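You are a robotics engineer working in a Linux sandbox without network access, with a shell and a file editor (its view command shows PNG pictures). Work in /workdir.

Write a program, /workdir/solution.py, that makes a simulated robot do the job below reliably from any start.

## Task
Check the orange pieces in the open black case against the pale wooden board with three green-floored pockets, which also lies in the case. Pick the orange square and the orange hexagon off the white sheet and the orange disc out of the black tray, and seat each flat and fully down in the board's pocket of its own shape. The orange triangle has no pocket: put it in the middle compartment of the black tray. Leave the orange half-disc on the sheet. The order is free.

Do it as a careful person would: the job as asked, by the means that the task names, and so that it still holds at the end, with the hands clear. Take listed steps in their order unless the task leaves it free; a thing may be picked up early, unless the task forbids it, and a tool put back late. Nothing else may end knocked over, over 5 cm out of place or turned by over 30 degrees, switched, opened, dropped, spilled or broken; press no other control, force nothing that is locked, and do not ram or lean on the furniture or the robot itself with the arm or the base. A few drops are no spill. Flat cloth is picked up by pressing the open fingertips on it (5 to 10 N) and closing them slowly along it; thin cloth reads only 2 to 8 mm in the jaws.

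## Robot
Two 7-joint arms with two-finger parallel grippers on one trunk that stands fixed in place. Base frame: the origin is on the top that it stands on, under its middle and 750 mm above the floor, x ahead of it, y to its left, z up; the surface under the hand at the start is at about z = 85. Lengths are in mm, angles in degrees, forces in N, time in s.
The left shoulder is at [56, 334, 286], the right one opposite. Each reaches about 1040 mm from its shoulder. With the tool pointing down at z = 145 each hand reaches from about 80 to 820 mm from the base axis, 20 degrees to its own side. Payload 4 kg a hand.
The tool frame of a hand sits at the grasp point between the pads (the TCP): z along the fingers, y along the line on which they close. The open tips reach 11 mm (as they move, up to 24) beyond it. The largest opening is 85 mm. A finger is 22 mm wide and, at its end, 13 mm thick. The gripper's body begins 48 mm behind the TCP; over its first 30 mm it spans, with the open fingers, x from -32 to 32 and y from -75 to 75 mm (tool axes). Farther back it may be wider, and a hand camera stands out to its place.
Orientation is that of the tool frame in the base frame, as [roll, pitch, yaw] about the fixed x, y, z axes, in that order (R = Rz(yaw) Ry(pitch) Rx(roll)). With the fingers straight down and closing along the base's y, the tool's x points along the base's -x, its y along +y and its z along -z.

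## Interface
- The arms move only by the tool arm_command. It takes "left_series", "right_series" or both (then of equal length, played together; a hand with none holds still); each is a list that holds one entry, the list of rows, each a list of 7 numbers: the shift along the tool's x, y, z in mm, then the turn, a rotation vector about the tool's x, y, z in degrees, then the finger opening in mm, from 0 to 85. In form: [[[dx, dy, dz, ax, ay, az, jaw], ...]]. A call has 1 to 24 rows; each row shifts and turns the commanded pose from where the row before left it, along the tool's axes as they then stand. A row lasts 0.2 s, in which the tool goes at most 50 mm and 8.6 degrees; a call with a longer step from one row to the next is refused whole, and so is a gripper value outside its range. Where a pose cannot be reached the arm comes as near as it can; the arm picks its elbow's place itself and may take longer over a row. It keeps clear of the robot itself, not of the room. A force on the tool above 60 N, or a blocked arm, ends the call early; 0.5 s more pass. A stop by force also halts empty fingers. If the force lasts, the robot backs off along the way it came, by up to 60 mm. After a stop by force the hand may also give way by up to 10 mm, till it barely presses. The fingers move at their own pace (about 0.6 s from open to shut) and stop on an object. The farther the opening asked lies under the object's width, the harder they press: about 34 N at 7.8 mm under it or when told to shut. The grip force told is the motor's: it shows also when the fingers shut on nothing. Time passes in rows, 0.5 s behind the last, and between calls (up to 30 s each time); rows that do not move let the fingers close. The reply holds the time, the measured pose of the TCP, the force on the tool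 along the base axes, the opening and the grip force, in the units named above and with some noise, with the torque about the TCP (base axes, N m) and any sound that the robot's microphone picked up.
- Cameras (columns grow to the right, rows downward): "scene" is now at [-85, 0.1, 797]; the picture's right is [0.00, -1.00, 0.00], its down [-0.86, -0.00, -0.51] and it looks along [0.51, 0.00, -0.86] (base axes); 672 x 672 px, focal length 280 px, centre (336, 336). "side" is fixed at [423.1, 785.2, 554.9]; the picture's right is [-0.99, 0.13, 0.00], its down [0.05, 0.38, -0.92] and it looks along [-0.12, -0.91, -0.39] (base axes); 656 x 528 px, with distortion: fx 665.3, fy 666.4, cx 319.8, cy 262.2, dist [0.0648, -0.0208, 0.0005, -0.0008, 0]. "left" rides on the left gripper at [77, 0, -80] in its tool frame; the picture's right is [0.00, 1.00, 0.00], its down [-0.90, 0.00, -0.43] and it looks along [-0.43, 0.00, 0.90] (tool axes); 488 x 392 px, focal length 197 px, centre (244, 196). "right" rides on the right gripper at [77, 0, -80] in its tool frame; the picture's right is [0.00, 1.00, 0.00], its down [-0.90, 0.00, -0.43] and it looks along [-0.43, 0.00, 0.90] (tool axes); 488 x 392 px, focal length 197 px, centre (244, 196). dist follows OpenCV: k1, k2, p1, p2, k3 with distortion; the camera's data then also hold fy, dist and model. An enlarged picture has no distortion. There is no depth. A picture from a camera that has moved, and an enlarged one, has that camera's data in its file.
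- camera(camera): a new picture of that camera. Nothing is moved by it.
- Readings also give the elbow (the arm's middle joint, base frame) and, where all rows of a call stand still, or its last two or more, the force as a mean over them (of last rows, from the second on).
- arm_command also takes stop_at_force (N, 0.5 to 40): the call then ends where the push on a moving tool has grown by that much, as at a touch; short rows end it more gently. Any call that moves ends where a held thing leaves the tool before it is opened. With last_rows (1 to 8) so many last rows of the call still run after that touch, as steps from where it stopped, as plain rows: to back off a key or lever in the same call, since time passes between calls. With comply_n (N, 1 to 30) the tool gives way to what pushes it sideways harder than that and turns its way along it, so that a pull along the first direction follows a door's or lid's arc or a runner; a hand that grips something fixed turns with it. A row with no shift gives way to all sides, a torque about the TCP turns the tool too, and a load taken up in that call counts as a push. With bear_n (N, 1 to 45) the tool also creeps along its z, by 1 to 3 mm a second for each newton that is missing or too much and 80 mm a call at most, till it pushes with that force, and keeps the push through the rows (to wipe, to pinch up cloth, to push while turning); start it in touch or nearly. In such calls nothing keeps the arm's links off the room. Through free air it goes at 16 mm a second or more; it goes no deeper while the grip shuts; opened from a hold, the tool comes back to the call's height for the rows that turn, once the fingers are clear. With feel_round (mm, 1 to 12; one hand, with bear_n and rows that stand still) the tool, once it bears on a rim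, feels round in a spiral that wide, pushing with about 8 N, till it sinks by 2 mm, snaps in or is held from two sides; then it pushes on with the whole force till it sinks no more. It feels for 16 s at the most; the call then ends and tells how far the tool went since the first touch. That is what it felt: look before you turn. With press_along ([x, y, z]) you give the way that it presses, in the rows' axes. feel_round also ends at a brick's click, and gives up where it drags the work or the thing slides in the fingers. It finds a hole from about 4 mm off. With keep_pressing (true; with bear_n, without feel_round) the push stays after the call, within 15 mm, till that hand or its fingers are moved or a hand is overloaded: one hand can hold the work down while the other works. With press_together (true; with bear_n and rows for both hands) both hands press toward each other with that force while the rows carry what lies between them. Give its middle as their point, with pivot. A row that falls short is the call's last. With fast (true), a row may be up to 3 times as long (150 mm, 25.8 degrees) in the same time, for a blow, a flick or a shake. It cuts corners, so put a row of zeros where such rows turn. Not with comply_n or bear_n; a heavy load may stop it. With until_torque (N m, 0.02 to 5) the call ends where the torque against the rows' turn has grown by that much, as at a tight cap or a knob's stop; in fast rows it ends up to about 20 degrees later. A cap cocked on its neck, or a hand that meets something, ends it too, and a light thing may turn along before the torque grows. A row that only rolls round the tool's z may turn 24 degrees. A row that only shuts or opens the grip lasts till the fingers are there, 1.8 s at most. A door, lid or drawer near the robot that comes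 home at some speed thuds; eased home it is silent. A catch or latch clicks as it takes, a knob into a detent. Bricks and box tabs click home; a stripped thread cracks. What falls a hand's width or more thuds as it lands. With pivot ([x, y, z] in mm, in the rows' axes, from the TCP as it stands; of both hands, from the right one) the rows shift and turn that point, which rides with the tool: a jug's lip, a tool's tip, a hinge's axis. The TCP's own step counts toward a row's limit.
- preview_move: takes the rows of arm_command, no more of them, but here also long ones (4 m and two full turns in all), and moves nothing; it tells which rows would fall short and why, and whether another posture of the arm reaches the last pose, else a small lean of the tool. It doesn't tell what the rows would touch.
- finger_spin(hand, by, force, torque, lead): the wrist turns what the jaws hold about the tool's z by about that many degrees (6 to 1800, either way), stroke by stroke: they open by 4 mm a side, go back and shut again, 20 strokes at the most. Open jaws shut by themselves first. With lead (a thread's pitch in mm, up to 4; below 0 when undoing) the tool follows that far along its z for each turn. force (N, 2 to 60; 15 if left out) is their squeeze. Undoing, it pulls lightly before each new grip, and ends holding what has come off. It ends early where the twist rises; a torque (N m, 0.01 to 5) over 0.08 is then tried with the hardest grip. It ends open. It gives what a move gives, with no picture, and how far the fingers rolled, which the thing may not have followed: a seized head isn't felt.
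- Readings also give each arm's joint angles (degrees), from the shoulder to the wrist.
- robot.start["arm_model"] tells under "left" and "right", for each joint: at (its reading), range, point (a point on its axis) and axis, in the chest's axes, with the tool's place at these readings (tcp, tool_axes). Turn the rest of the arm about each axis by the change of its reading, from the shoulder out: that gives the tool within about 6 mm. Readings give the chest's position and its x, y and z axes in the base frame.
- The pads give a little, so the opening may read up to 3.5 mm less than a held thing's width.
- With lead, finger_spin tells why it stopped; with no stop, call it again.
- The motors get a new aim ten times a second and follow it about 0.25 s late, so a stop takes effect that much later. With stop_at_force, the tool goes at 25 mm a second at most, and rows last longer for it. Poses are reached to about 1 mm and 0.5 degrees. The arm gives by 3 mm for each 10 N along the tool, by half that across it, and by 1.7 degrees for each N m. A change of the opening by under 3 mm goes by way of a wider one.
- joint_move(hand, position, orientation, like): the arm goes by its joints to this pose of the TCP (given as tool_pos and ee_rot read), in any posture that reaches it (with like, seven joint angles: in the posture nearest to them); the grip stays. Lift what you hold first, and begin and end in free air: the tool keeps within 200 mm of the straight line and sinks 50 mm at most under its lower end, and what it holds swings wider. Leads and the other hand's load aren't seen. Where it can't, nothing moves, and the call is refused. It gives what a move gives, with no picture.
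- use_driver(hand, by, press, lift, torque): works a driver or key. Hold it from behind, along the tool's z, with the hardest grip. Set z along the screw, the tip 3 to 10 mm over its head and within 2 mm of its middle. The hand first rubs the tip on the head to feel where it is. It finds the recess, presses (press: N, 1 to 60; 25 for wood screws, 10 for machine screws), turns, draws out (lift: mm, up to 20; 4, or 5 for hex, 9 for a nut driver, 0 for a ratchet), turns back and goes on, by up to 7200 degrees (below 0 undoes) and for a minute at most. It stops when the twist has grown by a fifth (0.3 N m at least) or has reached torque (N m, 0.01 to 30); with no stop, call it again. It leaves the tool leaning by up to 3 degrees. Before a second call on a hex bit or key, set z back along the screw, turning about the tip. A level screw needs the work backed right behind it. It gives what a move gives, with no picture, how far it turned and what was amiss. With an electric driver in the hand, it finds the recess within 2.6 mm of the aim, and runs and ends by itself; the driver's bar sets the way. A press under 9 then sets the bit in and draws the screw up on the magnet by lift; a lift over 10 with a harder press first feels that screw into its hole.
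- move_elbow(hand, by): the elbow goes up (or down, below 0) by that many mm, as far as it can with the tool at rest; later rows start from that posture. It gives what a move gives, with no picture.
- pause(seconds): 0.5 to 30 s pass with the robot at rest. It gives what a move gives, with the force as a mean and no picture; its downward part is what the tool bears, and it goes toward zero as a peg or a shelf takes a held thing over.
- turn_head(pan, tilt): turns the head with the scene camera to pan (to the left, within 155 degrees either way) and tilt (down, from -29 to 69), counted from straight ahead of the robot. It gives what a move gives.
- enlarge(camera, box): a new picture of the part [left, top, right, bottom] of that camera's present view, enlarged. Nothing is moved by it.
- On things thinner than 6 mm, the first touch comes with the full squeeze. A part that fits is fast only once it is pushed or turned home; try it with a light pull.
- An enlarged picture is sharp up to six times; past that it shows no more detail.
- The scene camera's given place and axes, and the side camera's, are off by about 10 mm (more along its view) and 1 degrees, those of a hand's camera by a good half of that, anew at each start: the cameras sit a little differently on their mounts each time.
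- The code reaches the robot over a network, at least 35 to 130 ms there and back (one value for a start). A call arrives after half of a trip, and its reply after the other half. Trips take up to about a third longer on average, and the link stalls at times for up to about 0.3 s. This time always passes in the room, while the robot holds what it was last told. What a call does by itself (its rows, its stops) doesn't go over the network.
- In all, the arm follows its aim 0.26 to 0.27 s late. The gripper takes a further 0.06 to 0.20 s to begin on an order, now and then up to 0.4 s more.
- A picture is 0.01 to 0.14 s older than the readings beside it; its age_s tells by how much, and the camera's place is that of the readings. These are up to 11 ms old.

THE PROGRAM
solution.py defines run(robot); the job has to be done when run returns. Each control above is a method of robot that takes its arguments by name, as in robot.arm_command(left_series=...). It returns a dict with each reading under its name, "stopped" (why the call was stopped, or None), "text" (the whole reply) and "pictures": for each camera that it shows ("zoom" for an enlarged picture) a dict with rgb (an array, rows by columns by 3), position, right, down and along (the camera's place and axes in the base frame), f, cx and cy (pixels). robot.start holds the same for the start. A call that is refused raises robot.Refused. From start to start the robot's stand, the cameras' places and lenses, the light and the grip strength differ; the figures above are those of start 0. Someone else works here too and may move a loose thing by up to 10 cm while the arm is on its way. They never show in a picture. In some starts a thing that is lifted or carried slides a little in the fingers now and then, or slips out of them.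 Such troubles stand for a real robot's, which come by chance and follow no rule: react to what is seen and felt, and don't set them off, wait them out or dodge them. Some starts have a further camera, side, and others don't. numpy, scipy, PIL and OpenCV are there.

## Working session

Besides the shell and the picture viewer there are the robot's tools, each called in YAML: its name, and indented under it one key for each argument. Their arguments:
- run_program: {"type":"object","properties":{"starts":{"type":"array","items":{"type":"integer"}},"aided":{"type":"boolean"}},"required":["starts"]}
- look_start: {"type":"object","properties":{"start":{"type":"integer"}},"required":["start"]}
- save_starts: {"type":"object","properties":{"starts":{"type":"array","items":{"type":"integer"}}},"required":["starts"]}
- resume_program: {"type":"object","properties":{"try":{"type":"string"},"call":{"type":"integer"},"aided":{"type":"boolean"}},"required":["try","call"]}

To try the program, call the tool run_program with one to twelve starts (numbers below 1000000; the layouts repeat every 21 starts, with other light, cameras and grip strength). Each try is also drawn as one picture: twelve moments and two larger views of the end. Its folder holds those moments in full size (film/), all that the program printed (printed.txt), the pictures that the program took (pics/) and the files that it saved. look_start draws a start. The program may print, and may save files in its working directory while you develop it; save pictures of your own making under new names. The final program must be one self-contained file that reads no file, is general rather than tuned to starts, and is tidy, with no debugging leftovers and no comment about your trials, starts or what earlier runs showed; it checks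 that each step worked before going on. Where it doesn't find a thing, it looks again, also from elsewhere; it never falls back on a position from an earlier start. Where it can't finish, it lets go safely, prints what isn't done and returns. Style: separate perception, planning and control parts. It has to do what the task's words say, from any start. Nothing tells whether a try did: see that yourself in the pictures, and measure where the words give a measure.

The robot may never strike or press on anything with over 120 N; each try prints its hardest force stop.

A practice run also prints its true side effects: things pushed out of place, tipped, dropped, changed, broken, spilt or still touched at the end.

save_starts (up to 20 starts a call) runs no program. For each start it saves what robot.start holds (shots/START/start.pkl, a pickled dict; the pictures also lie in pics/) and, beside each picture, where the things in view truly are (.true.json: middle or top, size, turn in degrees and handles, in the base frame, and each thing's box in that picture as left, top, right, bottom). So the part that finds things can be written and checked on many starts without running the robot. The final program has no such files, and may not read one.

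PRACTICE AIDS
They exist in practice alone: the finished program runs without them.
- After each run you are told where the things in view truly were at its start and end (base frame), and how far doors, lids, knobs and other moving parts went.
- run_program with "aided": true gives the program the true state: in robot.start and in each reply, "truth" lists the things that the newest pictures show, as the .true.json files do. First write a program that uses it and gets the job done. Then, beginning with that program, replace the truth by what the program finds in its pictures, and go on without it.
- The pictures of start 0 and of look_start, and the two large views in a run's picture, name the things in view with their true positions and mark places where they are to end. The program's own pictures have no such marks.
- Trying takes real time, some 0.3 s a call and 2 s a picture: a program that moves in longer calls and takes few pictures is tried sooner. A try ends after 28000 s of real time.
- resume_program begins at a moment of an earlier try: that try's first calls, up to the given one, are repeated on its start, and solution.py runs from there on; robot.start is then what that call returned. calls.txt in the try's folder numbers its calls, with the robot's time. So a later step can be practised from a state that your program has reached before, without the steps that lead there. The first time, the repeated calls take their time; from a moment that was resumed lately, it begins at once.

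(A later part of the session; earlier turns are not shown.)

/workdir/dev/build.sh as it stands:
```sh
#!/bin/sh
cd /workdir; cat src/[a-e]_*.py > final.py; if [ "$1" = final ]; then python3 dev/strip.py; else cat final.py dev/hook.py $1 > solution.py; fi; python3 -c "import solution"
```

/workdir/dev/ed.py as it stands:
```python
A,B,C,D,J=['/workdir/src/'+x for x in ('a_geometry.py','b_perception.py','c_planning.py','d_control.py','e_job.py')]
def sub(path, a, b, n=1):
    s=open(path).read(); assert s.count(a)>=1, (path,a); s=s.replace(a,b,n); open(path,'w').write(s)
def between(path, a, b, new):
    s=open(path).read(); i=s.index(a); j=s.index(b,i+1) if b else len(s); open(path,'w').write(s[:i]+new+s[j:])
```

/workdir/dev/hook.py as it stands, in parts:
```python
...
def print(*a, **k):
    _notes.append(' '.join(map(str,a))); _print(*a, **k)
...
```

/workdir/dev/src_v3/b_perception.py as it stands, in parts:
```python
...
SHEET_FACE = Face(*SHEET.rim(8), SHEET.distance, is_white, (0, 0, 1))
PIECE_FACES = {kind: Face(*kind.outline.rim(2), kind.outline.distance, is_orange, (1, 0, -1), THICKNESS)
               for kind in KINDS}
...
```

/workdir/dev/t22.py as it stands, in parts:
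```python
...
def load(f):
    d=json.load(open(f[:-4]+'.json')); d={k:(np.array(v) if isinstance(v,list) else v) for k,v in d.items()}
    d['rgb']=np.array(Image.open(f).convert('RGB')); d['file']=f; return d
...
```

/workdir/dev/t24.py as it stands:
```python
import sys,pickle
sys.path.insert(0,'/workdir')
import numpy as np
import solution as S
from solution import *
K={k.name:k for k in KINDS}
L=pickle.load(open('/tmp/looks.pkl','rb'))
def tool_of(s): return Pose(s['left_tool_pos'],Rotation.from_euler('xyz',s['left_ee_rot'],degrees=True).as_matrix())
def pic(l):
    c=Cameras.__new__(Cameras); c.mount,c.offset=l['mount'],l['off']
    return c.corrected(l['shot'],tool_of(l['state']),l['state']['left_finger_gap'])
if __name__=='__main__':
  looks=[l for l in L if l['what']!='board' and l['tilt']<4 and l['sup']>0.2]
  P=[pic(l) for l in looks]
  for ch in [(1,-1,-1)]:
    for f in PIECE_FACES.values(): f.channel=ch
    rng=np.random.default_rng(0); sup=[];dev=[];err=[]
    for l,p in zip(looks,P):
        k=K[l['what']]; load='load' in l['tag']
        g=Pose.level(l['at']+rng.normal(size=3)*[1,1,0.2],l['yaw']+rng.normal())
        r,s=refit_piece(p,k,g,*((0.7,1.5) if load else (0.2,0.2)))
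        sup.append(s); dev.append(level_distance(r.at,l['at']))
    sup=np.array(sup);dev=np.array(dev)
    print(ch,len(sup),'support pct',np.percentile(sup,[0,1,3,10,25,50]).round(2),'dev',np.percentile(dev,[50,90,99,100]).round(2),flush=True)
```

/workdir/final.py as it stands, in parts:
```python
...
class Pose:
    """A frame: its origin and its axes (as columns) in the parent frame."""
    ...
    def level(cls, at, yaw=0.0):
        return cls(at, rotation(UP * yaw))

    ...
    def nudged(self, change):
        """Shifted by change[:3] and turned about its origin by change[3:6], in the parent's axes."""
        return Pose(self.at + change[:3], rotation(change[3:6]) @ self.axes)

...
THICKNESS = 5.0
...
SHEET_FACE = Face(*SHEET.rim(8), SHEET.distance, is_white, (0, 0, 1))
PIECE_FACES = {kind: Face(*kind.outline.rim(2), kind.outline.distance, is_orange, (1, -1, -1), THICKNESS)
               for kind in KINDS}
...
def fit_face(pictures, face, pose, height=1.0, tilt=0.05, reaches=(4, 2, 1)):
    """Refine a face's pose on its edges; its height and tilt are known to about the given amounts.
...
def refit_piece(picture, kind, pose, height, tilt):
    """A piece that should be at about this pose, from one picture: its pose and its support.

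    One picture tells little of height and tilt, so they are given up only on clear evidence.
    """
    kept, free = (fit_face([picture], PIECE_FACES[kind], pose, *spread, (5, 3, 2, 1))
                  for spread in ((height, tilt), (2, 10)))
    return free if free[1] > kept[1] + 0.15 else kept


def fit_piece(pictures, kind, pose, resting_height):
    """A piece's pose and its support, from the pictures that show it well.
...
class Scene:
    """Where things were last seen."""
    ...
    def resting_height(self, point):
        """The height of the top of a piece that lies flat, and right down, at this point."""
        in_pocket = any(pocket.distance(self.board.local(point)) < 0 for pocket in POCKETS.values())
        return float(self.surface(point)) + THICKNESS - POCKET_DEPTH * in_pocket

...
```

View /workdir/m1.png

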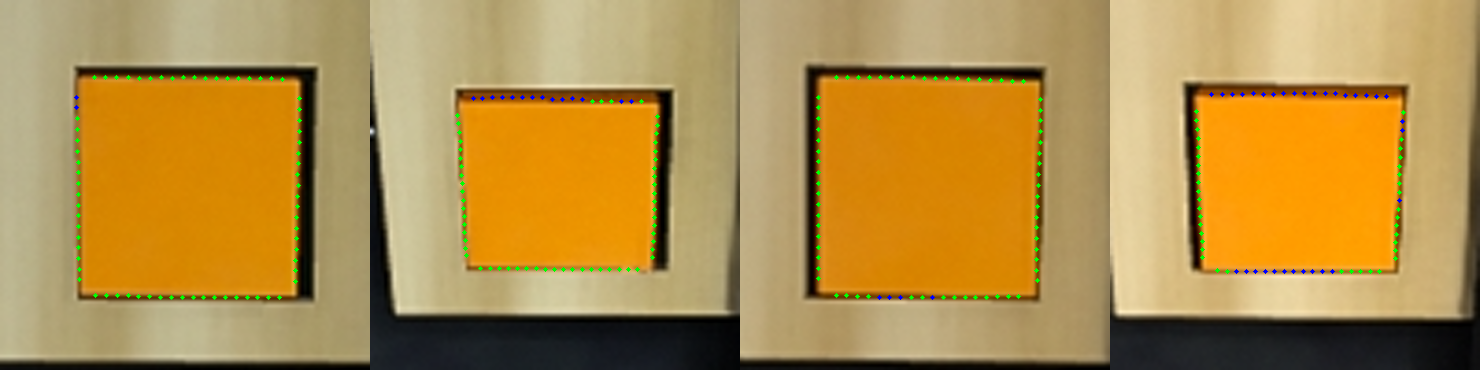

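```bash
cd /workdir && cat > dev/t30.py <<'E'
from t24 import *
import re,glob
cases=[]
for f in sorted(glob.glob('/workdir/runs/01[27]*/notes.txt')):
    run=f[9:-10]; ls=[x for x in L if x['run']==run]
    if not ls: continue
    l=ls[0]; o=pickle.load(open(f[:-9]+'out.pkl','rb')); sc=Scene(None); cache={}
    for line in open(f):
        b=re.match(r'\s*\d+/\d+\s+(board|sheet|tray) \[([^\]]*)\] (\S+)',line)
        g=re.match(r'\s*\d+/(\d+)\s+(square|disc|hexagon|triangle) \[([^\]]*)\] (\S+) (\S+) (\S+)',line)
        if b: setattr(sc,b[1],Pose.level(np.array(b[2].split(),float),float(b[3])))
        if g and float(g[5])<6:
            i=int(g[1])
            if i not in cache: cache[i]=[pic(dict(mount=l['mount'],off=l['off'],shot=o['pics'][j],state=o['pics'][j]['state'])) for j in range(i-3,i+1) if 'survey' in o['pics'][j]['tag'] or 'pictures_of' in o['pics'][j]['tag']]
            at=np.array(g[3].split(),float); z=sc.resting_height(at)
            if abs(at[2]-z)<3.5: cases.append((run,i,K[g[2]],Pose.level([*at[:2],z],float(g[4])),z,cache[i]))
print(len(cases))
for ch in ((1,0,-1),(1,0,-2),(1,0,-3),(1,-1,-1),(1,0.5,-3)):
    for f in PIECE_FACES.values(): f.channel=ch
    rng=np.random.default_rng(1); r=[]
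    for run,i,k,g,z,P in cases:
        p,s=fit_piece(P,k,g.nudged(np.r_[rng.normal(size=2)*.7,0,0,0,rng.normal()*1.5]),lambda _:z); r.append((p.tilt,s,abs(p.at[2]-z)))
    r=np.array(r); print(ch,'not flat',(r[:,0]>0.3).sum(),'tilt>3',(r[:,0]>3).sum(),'z>1.3',(r[:,2]>1.3).sum(),'support',np.percentile(r[:,1],[0,1,5,25]).round(2),flush=True)
E
cd dev && python3 t30.py
```

```text
236
(1, 0, -1) not flat 5 tilt>3 3 z>1.3 0 support [0.83 0.86 0.92 0.99]
(1, 0, -2) not flat 27 tilt>3 14 z>1.3 8 support [0.81 0.84 0.89 0.95]
(1, 0, -3) not flat 25 tilt>3 14 z>1.3 6 support [0.76 0.79 0.84 0.93]
(1, -1, -1) not flat 32 tilt>3 17 z>1.3 9 support [0.8  0.81 0.86 0.93]
(1, 0.5, -3) not flat 28 tilt>3 17 z>1.3 8 support [0.77 0.81 0.87 0.94]
```

```bash
cd /workdir && python3 - <<'E'
import sys; sys.path.insert(0,'dev')
from ed import *
sub(B,"is_orange, (1, -1, -1), THICKNESS)","is_orange, (1, 0, -1), THICKNESS)")
sub(B,"""    kept, free = (fit_face([picture], PIECE_FACES[kind], pose, *spread, (5, 3, 2, 1))
""","""    face = replace(PIECE_FACES[kind], channel=(1, -1, -1))  # sets shaded orange off against lit wood
    kept, free = (fit_face([picture], face, pose, *spread, (5, 3, 2, 1))
""")
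E
sh dev/build.sh final && python3 dev/t22.py | tail -9 && sh dev/build.sh
```

```text
54 15 [ 2.7 -0.8 15.8] 2.1 0.65
54 18 [ 0.4 -0.1 18.8] 0.6 1.0
54 21 [-1.  -0.1 20.7] 0.9 0.97
63 15 [ 0.7 -0.1 16.2] 3.3 0.88
63 18 [-0.9 -0.1 18.5] 1.2 1.0
63 21 [-2.3  0.  20.6] 0.7 1.0
64 15 [-0.8  0.  18.4] 0.6 1.0
64 18 [-0.9 -0.  18.5] 0.4 1.0
64 21 [-2.3 -0.  20.5] 1.2 1.03
```

run_program:
  starts: [44,45,46,47,48,49,50,51,52,53,54,55]
  aided: false

```text
start 44: the program ran to its end; ended at 695 s after 410 calls; force stops 0; side effects: none; picture: runs/018_start44/film.png
truly, at the start (base frame, mm): triangle piece middle [460.0, 55.0, 91.0], turned -90.0 degrees; sorting tray middle compartment top [568.0, 2.0, 88.0], turned -90.0 degrees; square piece middle [381.0, 25.0, 91.0], turned -123.0 degrees; shape board square pocket top [229.0, 90.0, 91.0], turned -90.0 degrees; disc piece middle [571.0, 69.0, 92.0], turned -90.0 degrees; shape board disc pocket top [229.0, 20.0, 91.0], turned -90.0 degrees; hexagon piece middle [349.0, -60.0, 91.0], turned -90.0 degrees; shape board hexagon pocket top [229.0, -50.0, 91.0], turned -90.0 degrees; dimmer knob middle [439.0, -177.0, 377.0], turned to 180.0 degrees (shut 0.0, open 270.0); light dimmer middle [422.0, -173.0, 377.0], turned to 0.0 degrees (shut 0.0, open 50.0); focus ring middle [400.0, 0.0, 526.0], turned to 0.0 degrees (shut -60.0, open 60.0); black thumb screw middle [378.0, -149.0, 104.0], turned to -0.0 degrees (shut 0.0, open 180.0); barrel plug middle [374.0, 272.0, 91.0], turned -93.0 degrees; black supply lead middle [390.0, 326.0, 111.0]; red supply lead middle [385.0, 327.0, 109.0]; ribbon cable middle [421.0, 336.0, 119.0], turned to 0.0 degrees (shut -70.0, open 70.0)
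truly, at the end (base frame, mm): triangle piece middle [572.0, 3.0, 92.0], turned 31.0 degrees; sorting tray middle compartment top [568.0, 1.0, 88.0], turned -90.0 degrees; square piece middle [228.0, 91.0, 94.0], turned 180.0 degrees; shape board square pocket top [229.0, 90.0, 91.0], turned -90.0 degrees; disc piece middle [537.0, 133.0, 88.0], turned -65.0 degrees; shape board disc pocket top [229.0, 20.0, 91.0], turned -90.0 degrees; hexagon piece middle [228.0, -51.0, 94.0], turned -90.0 degrees; shape board hexagon pocket top [229.0, -50.0, 91.0], turned -90.0 degrees; barrel plug middle [374.0, 272.0, 91.0], turned -93.0 degrees; ribbon cable middle [428.0, 280.0, 92.0], turned to 0.0 degrees (shut -70.0, open 70.0); black supply lead middle [390.0, 326.0, 111.0]; red supply lead middle [385.0, 327.0, 109.0]; ribbon cable middle [421.0, 336.0, 119.0], turned to 0.0 degrees (shut -70.0, open 70.0); ribbon cable middle [436.0, 326.0, 107.0], turned to -0.0 degrees (shut -70.0, open 70.0); dimmer knob middle [439.0, -177.0, 377.0], turned to 180.0 degrees (shut 0.0, open 270.0); light dimmer middle [422.0, -173.0, 377.0], turned to 0.0 degrees (shut 0.0, open 50.0)
truly, parts that move: dimmer knob turns from 0 (shut) to 270 (open) degrees: 180 at the start, 180 to 180 on the way, 180 at the end; light dimmer turns from 0 (shut) to 50 (open) degrees: 0 at the start, 0 to 0 on the way, 0 at the end; focus ring turns from -60 (shut) to 60 (open) degrees: 0 at the start, 0 to 0 on the way, 0 at the end; black thumb screw turns from 0 (shut) to 180 (open) degrees: -0 at the start, -0 to -0 on the way, -0 at the end; ribbon cable turns from -70 (shut) to 70 (open) degrees: 0 at the start, 0 to 0 on the way, 0 at the end; ribbon cable turns from -70 (shut) to 70 (open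) degrees: 0 at the start, 0 to 0 on the way, 0 at the end; ribbon cable turns from -70 (shut) to 70 (open) degrees: 0 at the start, 0 to 0 on the way, 0 at the end; ribbon cable turns from -70 (shut) to 70 (open) degrees: -0 at the start, -0 to -0 on the way, -0 at the end
Looking again: the triangle is not where it was expected.
Looking again: the left arm was stopped: stopped in row 11 (left hand): the held thing left the tool; the commanded pose is now the measured one.
Looking again: the fingers did not get hold of the disc.
Looking again: the fingers did not get hold of the disc.
Looking again: the fingers did not get hold of the disc.
Looking again: the fingers did not get hold of the disc.
Looking again: the fingers did not get hold of the disc.
Looking again: there is no room to take the disc.
Looking again: the fingers did not get hold of the disc.
Looking again: there is no room to take the disc.
Looking again: there is no room to take the disc.
Looking again: there is no room to take the disc.
Looking again: there is no room to take the disc.
Not done: not seen in place: disc
cpu 98 time 695.4 calls 410 pics 107

start 45: the program ran to its end; ended at 270 s after 163 calls; force stops 0; side effects: none; picture: runs/018_start45/film.png
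truly, at the start (base frame, mm): triangle piece middle [510.0, 55.0, 91.0], turned -90.0 degrees; sorting tray middle compartment top [618.0, 2.0, 88.0], turned -90.0 degrees; square piece middle [431.0, 25.0, 91.0], turned -123.0 degrees; shape board square pocket top [279.0, 90.0, 91.0], turned -90.0 degrees; disc piece middle [621.0, 69.0, 92.0], turned -90.0 degrees; shape board disc pocket top [279.0, 20.0, 91.0], turned -90.0 degrees; hexagon piece middle [399.0, -60.0, 91.0], turned -90.0 degrees; shape board hexagon pocket top [279.0, -50.0, 91.0], turned -90.0 degrees; light dimmer middle [472.0, -173.0, 377.0], turned to 0.0 degrees (shut 0.0, open 50.0); dimmer knob middle [489.0, -177.0, 377.0], turned to 180.0 degrees (shut 0.0, open 270.0); focus ring middle [450.0, 0.0, 526.0], turned to 0.0 degrees (shut -60.0, open 60.0); stop button rim middle [289.0, -146.0, 104.0], turned to -0.0 degrees (shut 0.0, open 50.0); emergency stop button middle [289.0, -146.0, 104.0], slid to -0.0 (shut 0.0, open 4.0); black thumb screw middle [428.0, -149.0, 104.0], turned to -0.0 degrees (shut 0.0, open 180.0); barrel plug middle [424.0, 272.0, 91.0], turned -93.0 degrees; wooden shape board middle [279.0, 20.0, 90.0], turned -90.0 degrees
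truly, at the end (base frame, mm): triangle piece middle [618.0, -3.0, 92.0], turned -88.0 degrees; sorting tray middle compartment top [618.0, 2.0, 88.0], turned -90.0 degrees; square piece middle [279.0, 90.0, 94.0], turned 180.0 degrees; shape board square pocket top [279.0, 90.0, 91.0], turned -90.0 degrees; disc piece middle [279.0, 20.0, 94.0], turned -32.0 degrees; shape board disc pocket top [279.0, 20.0, 91.0], turned -90.0 degrees; hexagon piece middle [278.0, -50.0, 94.0], turned -90.0 degrees; shape board hexagon pocket top [279.0, -50.0, 91.0], turned -90.0 degrees; barrel plug middle [424.0, 272.0, 91.0], turned -93.0 degrees; ribbon cable middle [478.0, 280.0, 92.0], turned to 0.0 degrees (shut -70.0, open 70.0); black supply lead middle [440.0, 326.0, 111.0]; red supply lead middle [435.0, 327.0, 109.0]; ribbon cable middle [471.0, 336.0, 119.0], turned to 0.0 degrees (shut -70.0, open 70.0); ribbon cable middle [486.0, 326.0, 107.0], turned to -0.0 degrees (shut -70.0, open 70.0); ribbon cable middle [500.0, 371.0, 121.0], turned to 0.0 degrees (shut -70.0, open 70.0); white sheet middle [450.0, 0.0, 87.0], turned -90.0 degrees
truly, parts that move: light dimmer turns from 0 (shut) to 50 (open) degrees: 0 at the start, 0 to 0 on the way, 0 at the end; dimmer knob turns from 0 (shut) to 270 (open) degrees: 180 at the start, 180 to 180 on the way, 180 at the end; focus ring turns from -60 (shut) to 60 (open) degrees: 0 at the start, 0 to 0 on the way, 0 at the end; stop button rim turns from 0 (shut) to 50 (open) degrees: -0 at the start, -0 to -0 on the way, -0 at the end; emergency stop button slides from 0 (shut) to 4 (open) mm: -0 at the start, -0 to -0 on the way, -0 at the end; black thumb screw turns from 0 (shut) to 180 (open) degrees: -0 at the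 start, -0 to -0 on the way, -0 at the end; ribbon cable turns from -70 (shut) to 70 (open) degrees: 0 at the start, 0 to 0 on the way, 0 at the end; ribbon cable turns from -70 (shut) to 70 (open) degrees: -0 at the start, -0 to -0 on the way, -0 at the end
Done: all four pieces are in place, and the half-disc is on the sheet.
cpu 33 time 269.6 calls 163 pics 41

start 46: the program ran to its end; ended at 270 s after 165 calls; force stops 0; side effects: none; picture: runs/018_start46/film.png
truly, at the start (base frame, mm): triangle piece middle [460.0, 105.0, 91.0], turned -90.0 degrees; sorting tray middle compartment top [568.0, 52.0, 88.0], turned -90.0 degrees; square piece middle [381.0, 75.0, 91.0], turned -123.0 degrees; shape board square pocket top [229.0, 140.0, 91.0], turned -90.0 degrees; disc piece middle [571.0, 119.0, 92.0], turned -90.0 degrees; shape board disc pocket top [229.0, 70.0, 91.0], turned -90.0 degrees; hexagon piece middle [349.0, -10.0, 91.0], turned -90.0 degrees; shape board hexagon pocket top [229.0, 0.0, 91.0], turned -90.0 degrees; dimmer knob middle [439.0, -127.0, 377.0], turned to 180.0 degrees (shut 0.0, open 270.0); light dimmer middle [422.0, -123.0, 377.0], turned to 0.0 degrees (shut 0.0, open 50.0); black supply lead middle [390.0, 376.0, 111.0]; barrel plug middle [374.0, 322.0, 91.0], turned -93.0 degrees; red supply lead middle [385.0, 377.0, 109.0]; ribbon cable middle [421.0, 386.0, 119.0], turned to 0.0 degrees (shut -70.0, open 70.0); ribbon cable middle [428.0, 330.0, 92.0], turned to 0.0 degrees (shut -70.0, open 70.0); ribbon cable middle [436.0, 376.0, 107.0], turned to -0.0 degrees (shut -70.0, open 70.0)
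truly, at the end (base frame, mm): triangle piece middle [570.0, 47.0, 92.0], turned -57.0 degrees; sorting tray middle compartment top [568.0, 52.0, 88.0], turned -90.0 degrees; square piece middle [229.0, 142.0, 94.0], turned 180.0 degrees; shape board square pocket top [229.0, 140.0, 91.0], turned -90.0 degrees; disc piece middle [231.0, 70.0, 94.0], turned -31.0 degrees; shape board disc pocket top [229.0, 70.0, 91.0], turned -90.0 degrees; hexagon piece middle [228.0, 0.0, 94.0], turned -89.0 degrees; shape board hexagon pocket top [229.0, 0.0, 91.0], turned -90.0 degrees; barrel plug middle [374.0, 322.0, 91.0], turned -93.0 degrees; ribbon cable middle [428.0, 330.0, 92.0], turned to 0.0 degrees (shut -70.0, open 70.0); black supply lead middle [390.0, 376.0, 111.0]; red supply lead middle [385.0, 377.0, 109.0]; ribbon cable middle [421.0, 386.0, 119.0], turned to 0.0 degrees (shut -70.0, open 70.0); ribbon cable middle [436.0, 376.0, 107.0], turned to -0.0 degrees (shut -70.0, open 70.0); dimmer knob middle [439.0, -127.0, 377.0], turned to 180.0 degrees (shut 0.0, open 270.0); light dimmer middle [422.0, -123.0, 377.0], turned to 0.0 degrees (shut 0.0, open 50.0)
truly, parts that move: dimmer knob turns from 0 (shut) to 270 (open) degrees: 180 at the start, 180 to 180 on the way, 180 at the end; light dimmer turns from 0 (shut) to 50 (open) degrees: 0 at the start, 0 to 0 on the way, 0 at the end; ribbon cable turns from -70 (shut) to 70 (open) degrees: 0 at the start, 0 to 0 on the way, 0 at the end; ribbon cable turns from -70 (shut) to 70 (open) degrees: 0 at the start, 0 to 0 on the way, 0 at the end; ribbon cable turns from -70 (shut) to 70 (open) degrees: -0 at the start, -0 to -0 on the way, -0 at the end; carrying handle turns from 0 (shut) to 90 (open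) degrees: -0 at the start, -0 to -0 on the way, -0 at the end; right latch lever turns from 0 (shut) to 110 (open) degrees: -0 at the start, -0 to -0 on the way, -0 at the end; stop button rim turns from 0 (shut) to 50 (open) degrees: -0 at the start, -0 to -0 on the way, -0 at the end
Done: all four pieces are in place, and the half-disc is on the sheet.
cpu 32 time 269.6 calls 165 pics 42

start 47: the program ran to its end; ended at 250 s after 149 calls; force stops 0; side effects: none; picture: runs/018_start47/film.png
truly, at the start (base frame, mm): triangle piece middle [460.0, 55.0, 91.0], turned -90.0 degrees; sorting tray middle compartment top [568.0, 2.0, 88.0], turned -90.0 degrees; square piece middle [381.0, 25.0, 91.0], turned -123.0 degrees; shape board square pocket top [229.0, 90.0, 91.0], turned -90.0 degrees; disc piece middle [571.0, 69.0, 92.0], turned -90.0 degrees; shape board disc pocket top [229.0, 20.0, 91.0], turned -90.0 degrees; hexagon piece middle [349.0, -60.0, 91.0], turned -90.0 degrees; shape board hexagon pocket top [229.0, -50.0, 91.0], turned -90.0 degrees; light dimmer middle [422.0, -173.0, 377.0], turned to 0.0 degrees (shut 0.0, open 50.0); black thumb screw middle [378.0, -149.0, 104.0], turned to -0.0 degrees (shut 0.0, open 180.0); black sorting tray middle [568.0, 2.0, 101.0], turned -90.0 degrees; ribbon cable middle [421.0, 336.0, 119.0], turned to 0.0 degrees (shut -70.0, open 70.0); semicircle piece middle [437.0, -24.0, 91.0], turned 37.0 degrees; ribbon cable middle [436.0, 326.0, 107.0], turned to -0.0 degrees (shut -70.0, open 70.0); ribbon cable middle [450.0, 371.0, 121.0], turned to 0.0 degrees (shut -70.0, open 70.0); ribbon cable middle [428.0, 280.0, 92.0], turned to 0.0 degrees (shut -70.0, open 70.0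)
truly, at the end (base frame, mm): triangle piece middle [569.0, -2.0, 92.0], turned -58.0 degrees; sorting tray middle compartment top [568.0, 2.0, 88.0], turned -90.0 degrees; square piece middle [228.0, 90.0, 94.0], turned 180.0 degrees; shape board square pocket top [229.0, 90.0, 91.0], turned -90.0 degrees; disc piece middle [230.0, 20.0, 94.0], turned -32.0 degrees; shape board disc pocket top [229.0, 20.0, 91.0], turned -90.0 degrees; hexagon piece middle [230.0, -50.0, 94.0], turned -90.0 degrees; shape board hexagon pocket top [229.0, -50.0, 91.0], turned -90.0 degrees; barrel plug middle [374.0, 272.0, 91.0], turned -93.0 degrees; ribbon cable middle [428.0, 280.0, 92.0], turned to 0.0 degrees (shut -70.0, open 70.0); black supply lead middle [390.0, 326.0, 111.0]; red supply lead middle [385.0, 327.0, 109.0]; ribbon cable middle [421.0, 336.0, 119.0], turned to 0.0 degrees (shut -70.0, open 70.0); ribbon cable middle [436.0, 326.0, 107.0], turned to -0.0 degrees (shut -70.0, open 70.0); ribbon cable middle [450.0, 371.0, 121.0], turned to 0.0 degrees (shut -70.0, open 70.0); light dimmer middle [422.0, -173.0, 377.0], turned to 0.0 degrees (shut 0.0, open 50.0)
truly, parts that move: light dimmer turns from 0 (shut) to 50 (open) degrees: 0 at the start, 0 to 0 on the way, 0 at the end; black thumb screw turns from 0 (shut) to 180 (open) degrees: -0 at the start, -0 to -0 on the way, -0 at the end; ribbon cable turns from -70 (shut) to 70 (open) degrees: 0 at the start, 0 to 0 on the way, 0 at the end; ribbon cable turns from -70 (shut) to 70 (open) degrees: -0 at the start, -0 to -0 on the way, -0 at the end; ribbon cable turns from -70 (shut) to 70 (open) degrees: 0 at the start, 0 to 0 on the way, 0 at the end; ribbon cable turns from -70 (shut) to 70 (open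) degrees: 0 at the start, 0 to 0 on the way, 0 at the end; carrying handle turns from 0 (shut) to 90 (open) degrees: -0 at the start, -0 to -0 on the way, -0 at the end; right latch lever turns from 0 (shut) to 110 (open) degrees: -0 at the start, -0 to -0 on the way, -0 at the end
Done: all four pieces are in place, and the half-disc is on the sheet.
cpu 34 time 250.4 calls 149 pics 41

start 48: the program ran to its end; ended at 299 s after 180 calls; force stops 0; side effects: none; picture: runs/018_start48/film.png
truly, at the start (base frame, mm): triangle piece middle [510.0, 55.0, 91.0], turned -90.0 degrees; sorting tray middle compartment top [618.0, 2.0, 88.0], turned -90.0 degrees; square piece middle [431.0, 25.0, 91.0], turned -123.0 degrees; shape board square pocket top [279.0, 90.0, 91.0], turned -90.0 degrees; disc piece middle [621.0, 69.0, 92.0], turned -90.0 degrees; shape board disc pocket top [279.0, 20.0, 91.0], turned -90.0 degrees; hexagon piece middle [399.0, -60.0, 91.0], turned -90.0 degrees; shape board hexagon pocket top [279.0, -50.0, 91.0], turned -90.0 degrees; light dimmer middle [472.0, -173.0, 377.0], turned to 0.0 degrees (shut 0.0, open 50.0); dimmer knob middle [489.0, -177.0, 377.0], turned to 180.0 degrees (shut 0.0, open 270.0); focus ring middle [450.0, 0.0, 526.0], turned to 0.0 degrees (shut -60.0, open 60.0); ribbon cable middle [471.0, 336.0, 119.0], turned to 0.0 degrees (shut -70.0, open 70.0); ribbon cable middle [486.0, 326.0, 107.0], turned to -0.0 degrees (shut -70.0, open 70.0); ribbon cable middle [478.0, 280.0, 92.0], turned to 0.0 degrees (shut -70.0, open 70.0); black supply lead middle [440.0, 326.0, 111.0]; red supply lead middle [435.0, 327.0, 109.0]
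truly, at the end (base frame, mm): triangle piece middle [619.0, -4.0, 92.0], turned -89.0 degrees; sorting tray middle compartment top [618.0, 2.0, 88.0], turned -90.0 degrees; square piece middle [280.0, 91.0, 94.0], turned 180.0 degrees; shape board square pocket top [279.0, 90.0, 91.0], turned -90.0 degrees; disc piece middle [279.0, 20.0, 94.0], turned -32.0 degrees; shape board disc pocket top [279.0, 20.0, 91.0], turned -90.0 degrees; hexagon piece middle [278.0, -50.0, 94.0], turned -31.0 degrees; shape board hexagon pocket top [279.0, -50.0, 91.0], turned -90.0 degrees; barrel plug middle [424.0, 272.0, 91.0], turned -93.0 degrees; ribbon cable middle [478.0, 280.0, 92.0], turned to 0.0 degrees (shut -70.0, open 70.0); black supply lead middle [440.0, 326.0, 111.0]; red supply lead middle [435.0, 327.0, 109.0]; ribbon cable middle [471.0, 336.0, 119.0], turned to 0.0 degrees (shut -70.0, open 70.0); ribbon cable middle [486.0, 326.0, 107.0], turned to -0.0 degrees (shut -70.0, open 70.0); ribbon cable middle [500.0, 371.0, 121.0], turned to 0.0 degrees (shut -70.0, open 70.0); light dimmer middle [472.0, -173.0, 377.0], turned to 0.0 degrees (shut 0.0, open 50.0)
truly, parts that move: light dimmer turns from 0 (shut) to 50 (open) degrees: 0 at the start, 0 to 0 on the way, 0 at the end; dimmer knob turns from 0 (shut) to 270 (open) degrees: 180 at the start, 180 to 180 on the way, 180 at the end; focus ring turns from -60 (shut) to 60 (open) degrees: 0 at the start, 0 to 0 on the way, 0 at the end; ribbon cable turns from -70 (shut) to 70 (open) degrees: 0 at the start, 0 to 0 on the way, 0 at the end; ribbon cable turns from -70 (shut) to 70 (open) degrees: -0 at the start, -0 to -0 on the way, -0 at the end; ribbon cable turns from -70 (shut) to 70 (open) degrees: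 0 at the start, 0 to 0 on the way, 0 at the end; ribbon cable turns from -70 (shut) to 70 (open) degrees: 0 at the start, 0 to 0 on the way, 0 at the end; carrying handle turns from 0 (shut) to 90 (open) degrees: -0 at the start, -0 to -0 on the way, -0 at the end
Looking again: the hexagon is not where it was expected.
Done: all four pieces are in place, and the half-disc is on the sheet.
cpu 41 time 298.5 calls 180 pics 46

start 49: the program ran to its end; ended at 278 s after 168 calls; force stops 0; side effects: none; picture: runs/018_start49/film.png
truly, at the start (base frame, mm): triangle piece middle [460.0, 105.0, 91.0], turned -90.0 degrees; sorting tray middle compartment top [568.0, 52.0, 88.0], turned -90.0 degrees; square piece middle [381.0, 75.0, 91.0], turned -123.0 degrees; shape board square pocket top [229.0, 140.0, 91.0], turned -90.0 degrees; disc piece middle [571.0, 119.0, 92.0], turned -90.0 degrees; shape board disc pocket top [229.0, 70.0, 91.0], turned -90.0 degrees; hexagon piece middle [349.0, -10.0, 91.0], turned -90.0 degrees; shape board hexagon pocket top [229.0, 0.0, 91.0], turned -90.0 degrees; dimmer knob middle [439.0, -127.0, 377.0], turned to 180.0 degrees (shut 0.0, open 270.0); light dimmer middle [422.0, -123.0, 377.0], turned to 0.0 degrees (shut 0.0, open 50.0); ribbon cable middle [450.0, 421.0, 121.0], turned to 0.0 degrees (shut -70.0, open 70.0); ribbon cable middle [421.0, 386.0, 119.0], turned to 0.0 degrees (shut -70.0, open 70.0); ribbon cable middle [436.0, 376.0, 107.0], turned to -0.0 degrees (shut -70.0, open 70.0); ribbon cable middle [428.0, 330.0, 92.0], turned to 0.0 degrees (shut -70.0, open 70.0); black supply lead middle [390.0, 376.0, 111.0]; red supply lead middle [385.0, 377.0, 109.0]
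truly, at the end (base frame, mm): triangle piece middle [567.0, 47.0, 92.0], turned -89.0 degrees; sorting tray middle compartment top [568.0, 52.0, 88.0], turned -90.0 degrees; square piece middle [228.0, 140.0, 94.0], turned -180.0 degrees; shape board square pocket top [229.0, 140.0, 91.0], turned -90.0 degrees; disc piece middle [229.0, 70.0, 94.0], turned -31.0 degrees; shape board disc pocket top [229.0, 70.0, 91.0], turned -90.0 degrees; hexagon piece middle [228.0, 1.0, 94.0], turned -90.0 degrees; shape board hexagon pocket top [229.0, 0.0, 91.0], turned -90.0 degrees; barrel plug middle [374.0, 322.0, 91.0], turned -93.0 degrees; ribbon cable middle [428.0, 330.0, 92.0], turned to 0.0 degrees (shut -70.0, open 70.0); black supply lead middle [390.0, 376.0, 111.0]; red supply lead middle [385.0, 377.0, 109.0]; ribbon cable middle [421.0, 386.0, 119.0], turned to 0.0 degrees (shut -70.0, open 70.0); ribbon cable middle [436.0, 376.0, 107.0], turned to -0.0 degrees (shut -70.0, open 70.0); dimmer knob middle [439.0, -127.0, 377.0], turned to 180.0 degrees (shut 0.0, open 270.0); light dimmer middle [422.0, -123.0, 377.0], turned to 0.0 degrees (shut 0.0, open 50.0)
truly, parts that move: dimmer knob turns from 0 (shut) to 270 (open) degrees: 180 at the start, 180 to 180 on the way, 180 at the end; light dimmer turns from 0 (shut) to 50 (open) degrees: 0 at the start, 0 to 0 on the way, 0 at the end; ribbon cable turns from -70 (shut) to 70 (open) degrees: 0 at the start, 0 to 0 on the way, 0 at the end; ribbon cable turns from -70 (shut) to 70 (open) degrees: 0 at the start, 0 to 0 on the way, 0 at the end; ribbon cable turns from -70 (shut) to 70 (open) degrees: -0 at the start, -0 to -0 on the way, -0 at the end; ribbon cable turns from -70 (shut) to 70 (open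) degrees: 0 at the start, 0 to 0 on the way, 0 at the end; carrying handle turns from 0 (shut) to 90 (open) degrees: -0 at the start, -0 to -0 on the way, -0 at the end; right latch lever turns from 0 (shut) to 110 (open) degrees: -0 at the start, -0 to -0 on the way, -0 at the end
Done: all four pieces are in place, and the half-disc is on the sheet.
cpu 33 time 278.3 calls 168 pics 42

start 50: the program ran to its end; ended at 264 s after 164 calls; force stops 0; side effects: none; picture: runs/018_start50/film.png
truly, at the start (base frame, mm): triangle piece middle [460.0, 55.0, 91.0], turned -90.0 degrees; sorting tray middle compartment top [568.0, 2.0, 88.0], turned -90.0 degrees; square piece middle [381.0, 25.0, 91.0], turned -123.0 degrees; shape board square pocket top [229.0, 90.0, 91.0], turned -90.0 degrees; disc piece middle [571.0, 69.0, 92.0], turned -90.0 degrees; shape board disc pocket top [229.0, 20.0, 91.0], turned -90.0 degrees; hexagon piece middle [349.0, -60.0, 91.0], turned -90.0 degrees; shape board hexagon pocket top [229.0, -50.0, 91.0], turned -90.0 degrees; dimmer knob middle [439.0, -177.0, 377.0], turned to 180.0 degrees (shut 0.0, open 270.0); light dimmer middle [422.0, -173.0, 377.0], turned to 0.0 degrees (shut 0.0, open 50.0); focus ring middle [400.0, 0.0, 526.0], turned to 0.0 degrees (shut -60.0, open 60.0); black thumb screw middle [378.0, -149.0, 104.0], turned to -0.0 degrees (shut 0.0, open 180.0); semicircle piece middle [437.0, -24.0, 91.0], turned 37.0 degrees; barrel plug middle [374.0, 272.0, 91.0], turned -93.0 degrees; black sorting tray middle [568.0, 2.0, 101.0], turned -90.0 degrees; black supply lead middle [390.0, 326.0, 111.0]
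truly, at the end (base frame, mm): triangle piece middle [569.0, -4.0, 92.0], turned -59.0 degrees; sorting tray middle compartment top [568.0, 2.0, 88.0], turned -90.0 degrees; square piece middle [228.0, 90.0, 94.0], turned 180.0 degrees; shape board square pocket top [229.0, 90.0, 91.0], turned -90.0 degrees; disc piece middle [229.0, 21.0, 94.0], turned -34.0 degrees; shape board disc pocket top [229.0, 20.0, 91.0], turned -90.0 degrees; hexagon piece middle [231.0, -50.0, 94.0], turned -90.0 degrees; shape board hexagon pocket top [229.0, -50.0, 91.0], turned -90.0 degrees; barrel plug middle [374.0, 272.0, 91.0], turned -93.0 degrees; ribbon cable middle [428.0, 280.0, 92.0], turned to 0.0 degrees (shut -70.0, open 70.0); black supply lead middle [390.0, 326.0, 111.0]; red supply lead middle [385.0, 327.0, 109.0]; ribbon cable middle [421.0, 336.0, 119.0], turned to 0.0 degrees (shut -70.0, open 70.0); dimmer knob middle [439.0, -177.0, 377.0], turned to 180.0 degrees (shut 0.0, open 270.0); ribbon cable middle [436.0, 326.0, 107.0], turned to -0.0 degrees (shut -70.0, open 70.0); light dimmer middle [422.0, -173.0, 377.0], turned to 0.0 degrees (shut 0.0, open 50.0)
truly, parts that move: dimmer knob turns from 0 (shut) to 270 (open) degrees: 180 at the start, 180 to 180 on the way, 180 at the end; light dimmer turns from 0 (shut) to 50 (open) degrees: 0 at the start, 0 to 0 on the way, 0 at the end; focus ring turns from -60 (shut) to 60 (open) degrees: 0 at the start, 0 to 0 on the way, 0 at the end; black thumb screw turns from 0 (shut) to 180 (open) degrees: -0 at the start, -0 to -0 on the way, -0 at the end; ribbon cable turns from -70 (shut) to 70 (open) degrees: 0 at the start, 0 to 0 on the way, 0 at the end; ribbon cable turns from -70 (shut) to 70 (open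) degrees: 0 at the start, 0 to 0 on the way, 0 at the end; ribbon cable turns from -70 (shut) to 70 (open) degrees: -0 at the start, -0 to -0 on the way, -0 at the end; ribbon cable turns from -70 (shut) to 70 (open) degrees: 0 at the start, 0 to 0 on the way, 0 at the end
Done: all four pieces are in place, and the half-disc is on the sheet.
cpu 32 time 263.5 calls 164 pics 42

start 51: the program ran to its end; ended at 255 s after 157 calls; force stops 0; side effects: none; picture: runs/018_start51/film.png
truly, at the start (base frame, mm): triangle piece middle [510.0, 55.0, 91.0], turned -90.0 degrees; sorting tray middle compartment top [618.0, 2.0, 88.0], turned -90.0 degrees; square piece middle [431.0, 25.0, 91.0], turned -123.0 degrees; shape board square pocket top [279.0, 90.0, 91.0], turned -90.0 degrees; disc piece middle [621.0, 69.0, 92.0], turned -90.0 degrees; shape board disc pocket top [279.0, 20.0, 91.0], turned -90.0 degrees; hexagon piece middle [399.0, -60.0, 91.0], turned -90.0 degrees; shape board hexagon pocket top [279.0, -50.0, 91.0], turned -90.0 degrees; light dimmer middle [472.0, -173.0, 377.0], turned to 0.0 degrees (shut 0.0, open 50.0); focus ring middle [450.0, 0.0, 526.0], turned to 0.0 degrees (shut -60.0, open 60.0); barrel plug middle [424.0, 272.0, 91.0], turned -93.0 degrees; ribbon cable middle [478.0, 280.0, 92.0], turned to 0.0 degrees (shut -70.0, open 70.0); black supply lead middle [440.0, 326.0, 111.0]; red supply lead middle [435.0, 327.0, 109.0]; ribbon cable middle [471.0, 336.0, 119.0], turned to 0.0 degrees (shut -70.0, open 70.0); ribbon cable middle [486.0, 326.0, 107.0], turned to -0.0 degrees (shut -70.0, open 70.0)
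truly, at the end (base frame, mm): triangle piece middle [617.0, -3.0, 92.0], turned -87.0 degrees; sorting tray middle compartment top [618.0, 2.0, 88.0], turned -90.0 degrees; square piece middle [279.0, 90.0, 94.0], turned 180.0 degrees; shape board square pocket top [279.0, 90.0, 91.0], turned -90.0 degrees; disc piece middle [280.0, 19.0, 94.0], turned -32.0 degrees; shape board disc pocket top [279.0, 20.0, 91.0], turned -90.0 degrees; hexagon piece middle [278.0, -51.0, 94.0], turned -89.0 degrees; shape board hexagon pocket top [279.0, -50.0, 91.0], turned -90.0 degrees; barrel plug middle [424.0, 272.0, 91.0], turned -93.0 degrees; ribbon cable middle [478.0, 280.0, 92.0], turned to 0.0 degrees (shut -70.0, open 70.0); black supply lead middle [440.0, 326.0, 111.0]; red supply lead middle [435.0, 327.0, 109.0]; ribbon cable middle [471.0, 336.0, 119.0], turned to 0.0 degrees (shut -70.0, open 70.0); ribbon cable middle [486.0, 326.0, 107.0], turned to -0.0 degrees (shut -70.0, open 70.0); ribbon cable middle [500.0, 371.0, 121.0], turned to 0.0 degrees (shut -70.0, open 70.0); light dimmer middle [472.0, -173.0, 377.0], turned to 0.0 degrees (shut 0.0, open 50.0)
truly, parts that move: light dimmer turns from 0 (shut) to 50 (open) degrees: 0 at the start, 0 to 0 on the way, 0 at the end; focus ring turns from -60 (shut) to 60 (open) degrees: 0 at the start, 0 to 0 on the way, 0 at the end; ribbon cable turns from -70 (shut) to 70 (open) degrees: 0 at the start, 0 to 0 on the way, 0 at the end; ribbon cable turns from -70 (shut) to 70 (open) degrees: 0 at the start, 0 to 0 on the way, 0 at the end; ribbon cable turns from -70 (shut) to 70 (open) degrees: -0 at the start, -0 to -0 on the way, -0 at the end; ribbon cable turns from -70 (shut) to 70 (open) degrees: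 0 at the start, 0 to 0 on the way, 0 at the end; carrying handle turns from 0 (shut) to 90 (open) degrees: -0 at the start, -0 to -0 on the way, -0 at the end; left latch lever turns from 0 (shut) to 110 (open) degrees: -0 at the start, -0 to -0 on the way, -0 at the end
Done: all four pieces are in place, and the half-disc is on the sheet.
cpu 33 time 255.0 calls 157 pics 43

start 52: the program ran to its end; ended at 285 s after 169 calls; force stops 0; side effects: none; picture: runs/018_start52/film.png
truly, at the start (base frame, mm): triangle piece middle [460.0, 105.0, 91.0], turned -90.0 degrees; sorting tray middle compartment top [568.0, 52.0, 88.0], turned -90.0 degrees; square piece middle [381.0, 75.0, 91.0], turned -123.0 degrees; shape board square pocket top [229.0, 140.0, 91.0], turned -90.0 degrees; disc piece middle [571.0, 119.0, 92.0], turned -90.0 degrees; shape board disc pocket top [229.0, 70.0, 91.0], turned -90.0 degrees; hexagon piece middle [349.0, -10.0, 91.0], turned -90.0 degrees; shape board hexagon pocket top [229.0, 0.0, 91.0], turned -90.0 degrees; dimmer knob middle [439.0, -127.0, 377.0], turned to 180.0 degrees (shut 0.0, open 270.0); light dimmer middle [422.0, -123.0, 377.0], turned to 0.0 degrees (shut 0.0, open 50.0); ribbon cable middle [450.0, 421.0, 121.0], turned to 0.0 degrees (shut -70.0, open 70.0); ribbon cable middle [421.0, 386.0, 119.0], turned to 0.0 degrees (shut -70.0, open 70.0); ribbon cable middle [436.0, 376.0, 107.0], turned to -0.0 degrees (shut -70.0, open 70.0); focus ring middle [400.0, 50.0, 526.0], turned to 0.0 degrees (shut -60.0, open 60.0); black supply lead middle [390.0, 376.0, 111.0]; red supply lead middle [385.0, 377.0, 109.0]
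truly, at the end (base frame, mm): triangle piece middle [567.0, 47.0, 92.0], turned -87.0 degrees; sorting tray middle compartment top [568.0, 52.0, 88.0], turned -90.0 degrees; square piece middle [228.0, 140.0, 94.0], turned 180.0 degrees; shape board square pocket top [229.0, 140.0, 91.0], turned -90.0 degrees; disc piece middle [230.0, 69.0, 94.0], turned -32.0 degrees; shape board disc pocket top [229.0, 70.0, 91.0], turned -90.0 degrees; hexagon piece middle [229.0, 0.0, 94.0], turned -90.0 degrees; shape board hexagon pocket top [229.0, 0.0, 91.0], turned -90.0 degrees; barrel plug middle [374.0, 322.0, 91.0], turned -93.0 degrees; ribbon cable middle [428.0, 330.0, 92.0], turned to 0.0 degrees (shut -70.0, open 70.0); black supply lead middle [390.0, 376.0, 111.0]; red supply lead middle [385.0, 377.0, 109.0]; ribbon cable middle [421.0, 386.0, 119.0], turned to 0.0 degrees (shut -70.0, open 70.0); ribbon cable middle [436.0, 376.0, 107.0], turned to -0.0 degrees (shut -70.0, open 70.0); dimmer knob middle [439.0, -127.0, 377.0], turned to 180.0 degrees (shut 0.0, open 270.0); ribbon cable middle [450.0, 421.0, 121.0], turned to 0.0 degrees (shut -70.0, open 70.0)
truly, parts that move: dimmer knob turns from 0 (shut) to 270 (open) degrees: 180 at the start, 180 to 180 on the way, 180 at the end; light dimmer turns from 0 (shut) to 50 (open) degrees: 0 at the start, 0 to 0 on the way, 0 at the end; ribbon cable turns from -70 (shut) to 70 (open) degrees: 0 at the start, 0 to 0 on the way, 0 at the end; ribbon cable turns from -70 (shut) to 70 (open) degrees: 0 at the start, 0 to 0 on the way, 0 at the end; ribbon cable turns from -70 (shut) to 70 (open) degrees: -0 at the start, -0 to -0 on the way, -0 at the end; focus ring turns from -60 (shut) to 60 (open)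 degrees: 0 at the start, 0 to 0 on the way, 0 at the end; ribbon cable turns from -70 (shut) to 70 (open) degrees: 0 at the start, 0 to 0 on the way, 0 at the end; carrying handle turns from 0 (shut) to 90 (open) degrees: -0 at the start, -0 to -0 on the way, -0 at the end
Done: all four pieces are in place, and the half-disc is on the sheet.
cpu 35 time 284.9 calls 169 pics 43

start 53: the program ran to its end; ended at 459 s after 260 calls; force stops 0; side effects: orange triangle tipped; picture: runs/018_start53/film.png
truly, at the start (base frame, mm): triangle piece middle [460.0, 55.0, 91.0], turned -90.0 degrees; sorting tray middle compartment top [568.0, 2.0, 88.0], turned -90.0 degrees; square piece middle [381.0, 25.0, 91.0], turned -123.0 degrees; shape board square pocket top [229.0, 90.0, 91.0], turned -90.0 degrees; disc piece middle [571.0, 69.0, 92.0], turned -90.0 degrees; shape board disc pocket top [229.0, 20.0, 91.0], turned -90.0 degrees; hexagon piece middle [349.0, -60.0, 91.0], turned -90.0 degrees; shape board hexagon pocket top [229.0, -50.0, 91.0], turned -90.0 degrees; light dimmer middle [422.0, -173.0, 377.0], turned to 0.0 degrees (shut 0.0, open 50.0); focus ring middle [400.0, 0.0, 526.0], turned to 0.0 degrees (shut -60.0, open 60.0); black thumb screw middle [378.0, -149.0, 104.0], turned to -0.0 degrees (shut 0.0, open 180.0); ribbon cable middle [421.0, 336.0, 119.0], turned to 0.0 degrees (shut -70.0, open 70.0); ribbon cable middle [428.0, 280.0, 92.0], turned to 0.0 degrees (shut -70.0, open 70.0); black supply lead middle [390.0, 326.0, 111.0]; barrel plug middle [374.0, 272.0, 91.0], turned -93.0 degrees; ribbon cable middle [436.0, 326.0, 107.0], turned to -0.0 degrees (shut -70.0, open 70.0)
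truly, at the end (base frame, mm): triangle piece middle [575.0, 5.0, 91.0], turned 32.0 degrees; sorting tray middle compartment top [571.0, 1.0, 88.0], turned -91.0 degrees; square piece middle [227.0, 91.0, 94.0], turned 0.0 degrees; shape board square pocket top [229.0, 90.0, 91.0], turned -90.0 degrees; disc piece middle [230.0, 20.0, 94.0], turned -32.0 degrees; shape board disc pocket top [229.0, 20.0, 91.0], turned -90.0 degrees; hexagon piece middle [229.0, -51.0, 94.0], turned -90.0 degrees; shape board hexagon pocket top [229.0, -50.0, 91.0], turned -90.0 degrees; barrel plug middle [374.0, 272.0, 91.0], turned -93.0 degrees; ribbon cable middle [428.0, 280.0, 92.0], turned to 0.0 degrees (shut -70.0, open 70.0); black supply lead middle [390.0, 326.0, 111.0]; red supply lead middle [385.0, 327.0, 109.0]; ribbon cable middle [421.0, 336.0, 119.0], turned to 0.0 degrees (shut -70.0, open 70.0); light dimmer middle [422.0, -173.0, 377.0], turned to 0.0 degrees (shut 0.0, open 50.0); ribbon cable middle [436.0, 326.0, 107.0], turned to -0.0 degrees (shut -70.0, open 70.0); ribbon cable middle [450.0, 371.0, 121.0], turned to 0.0 degrees (shut -70.0, open 70.0)
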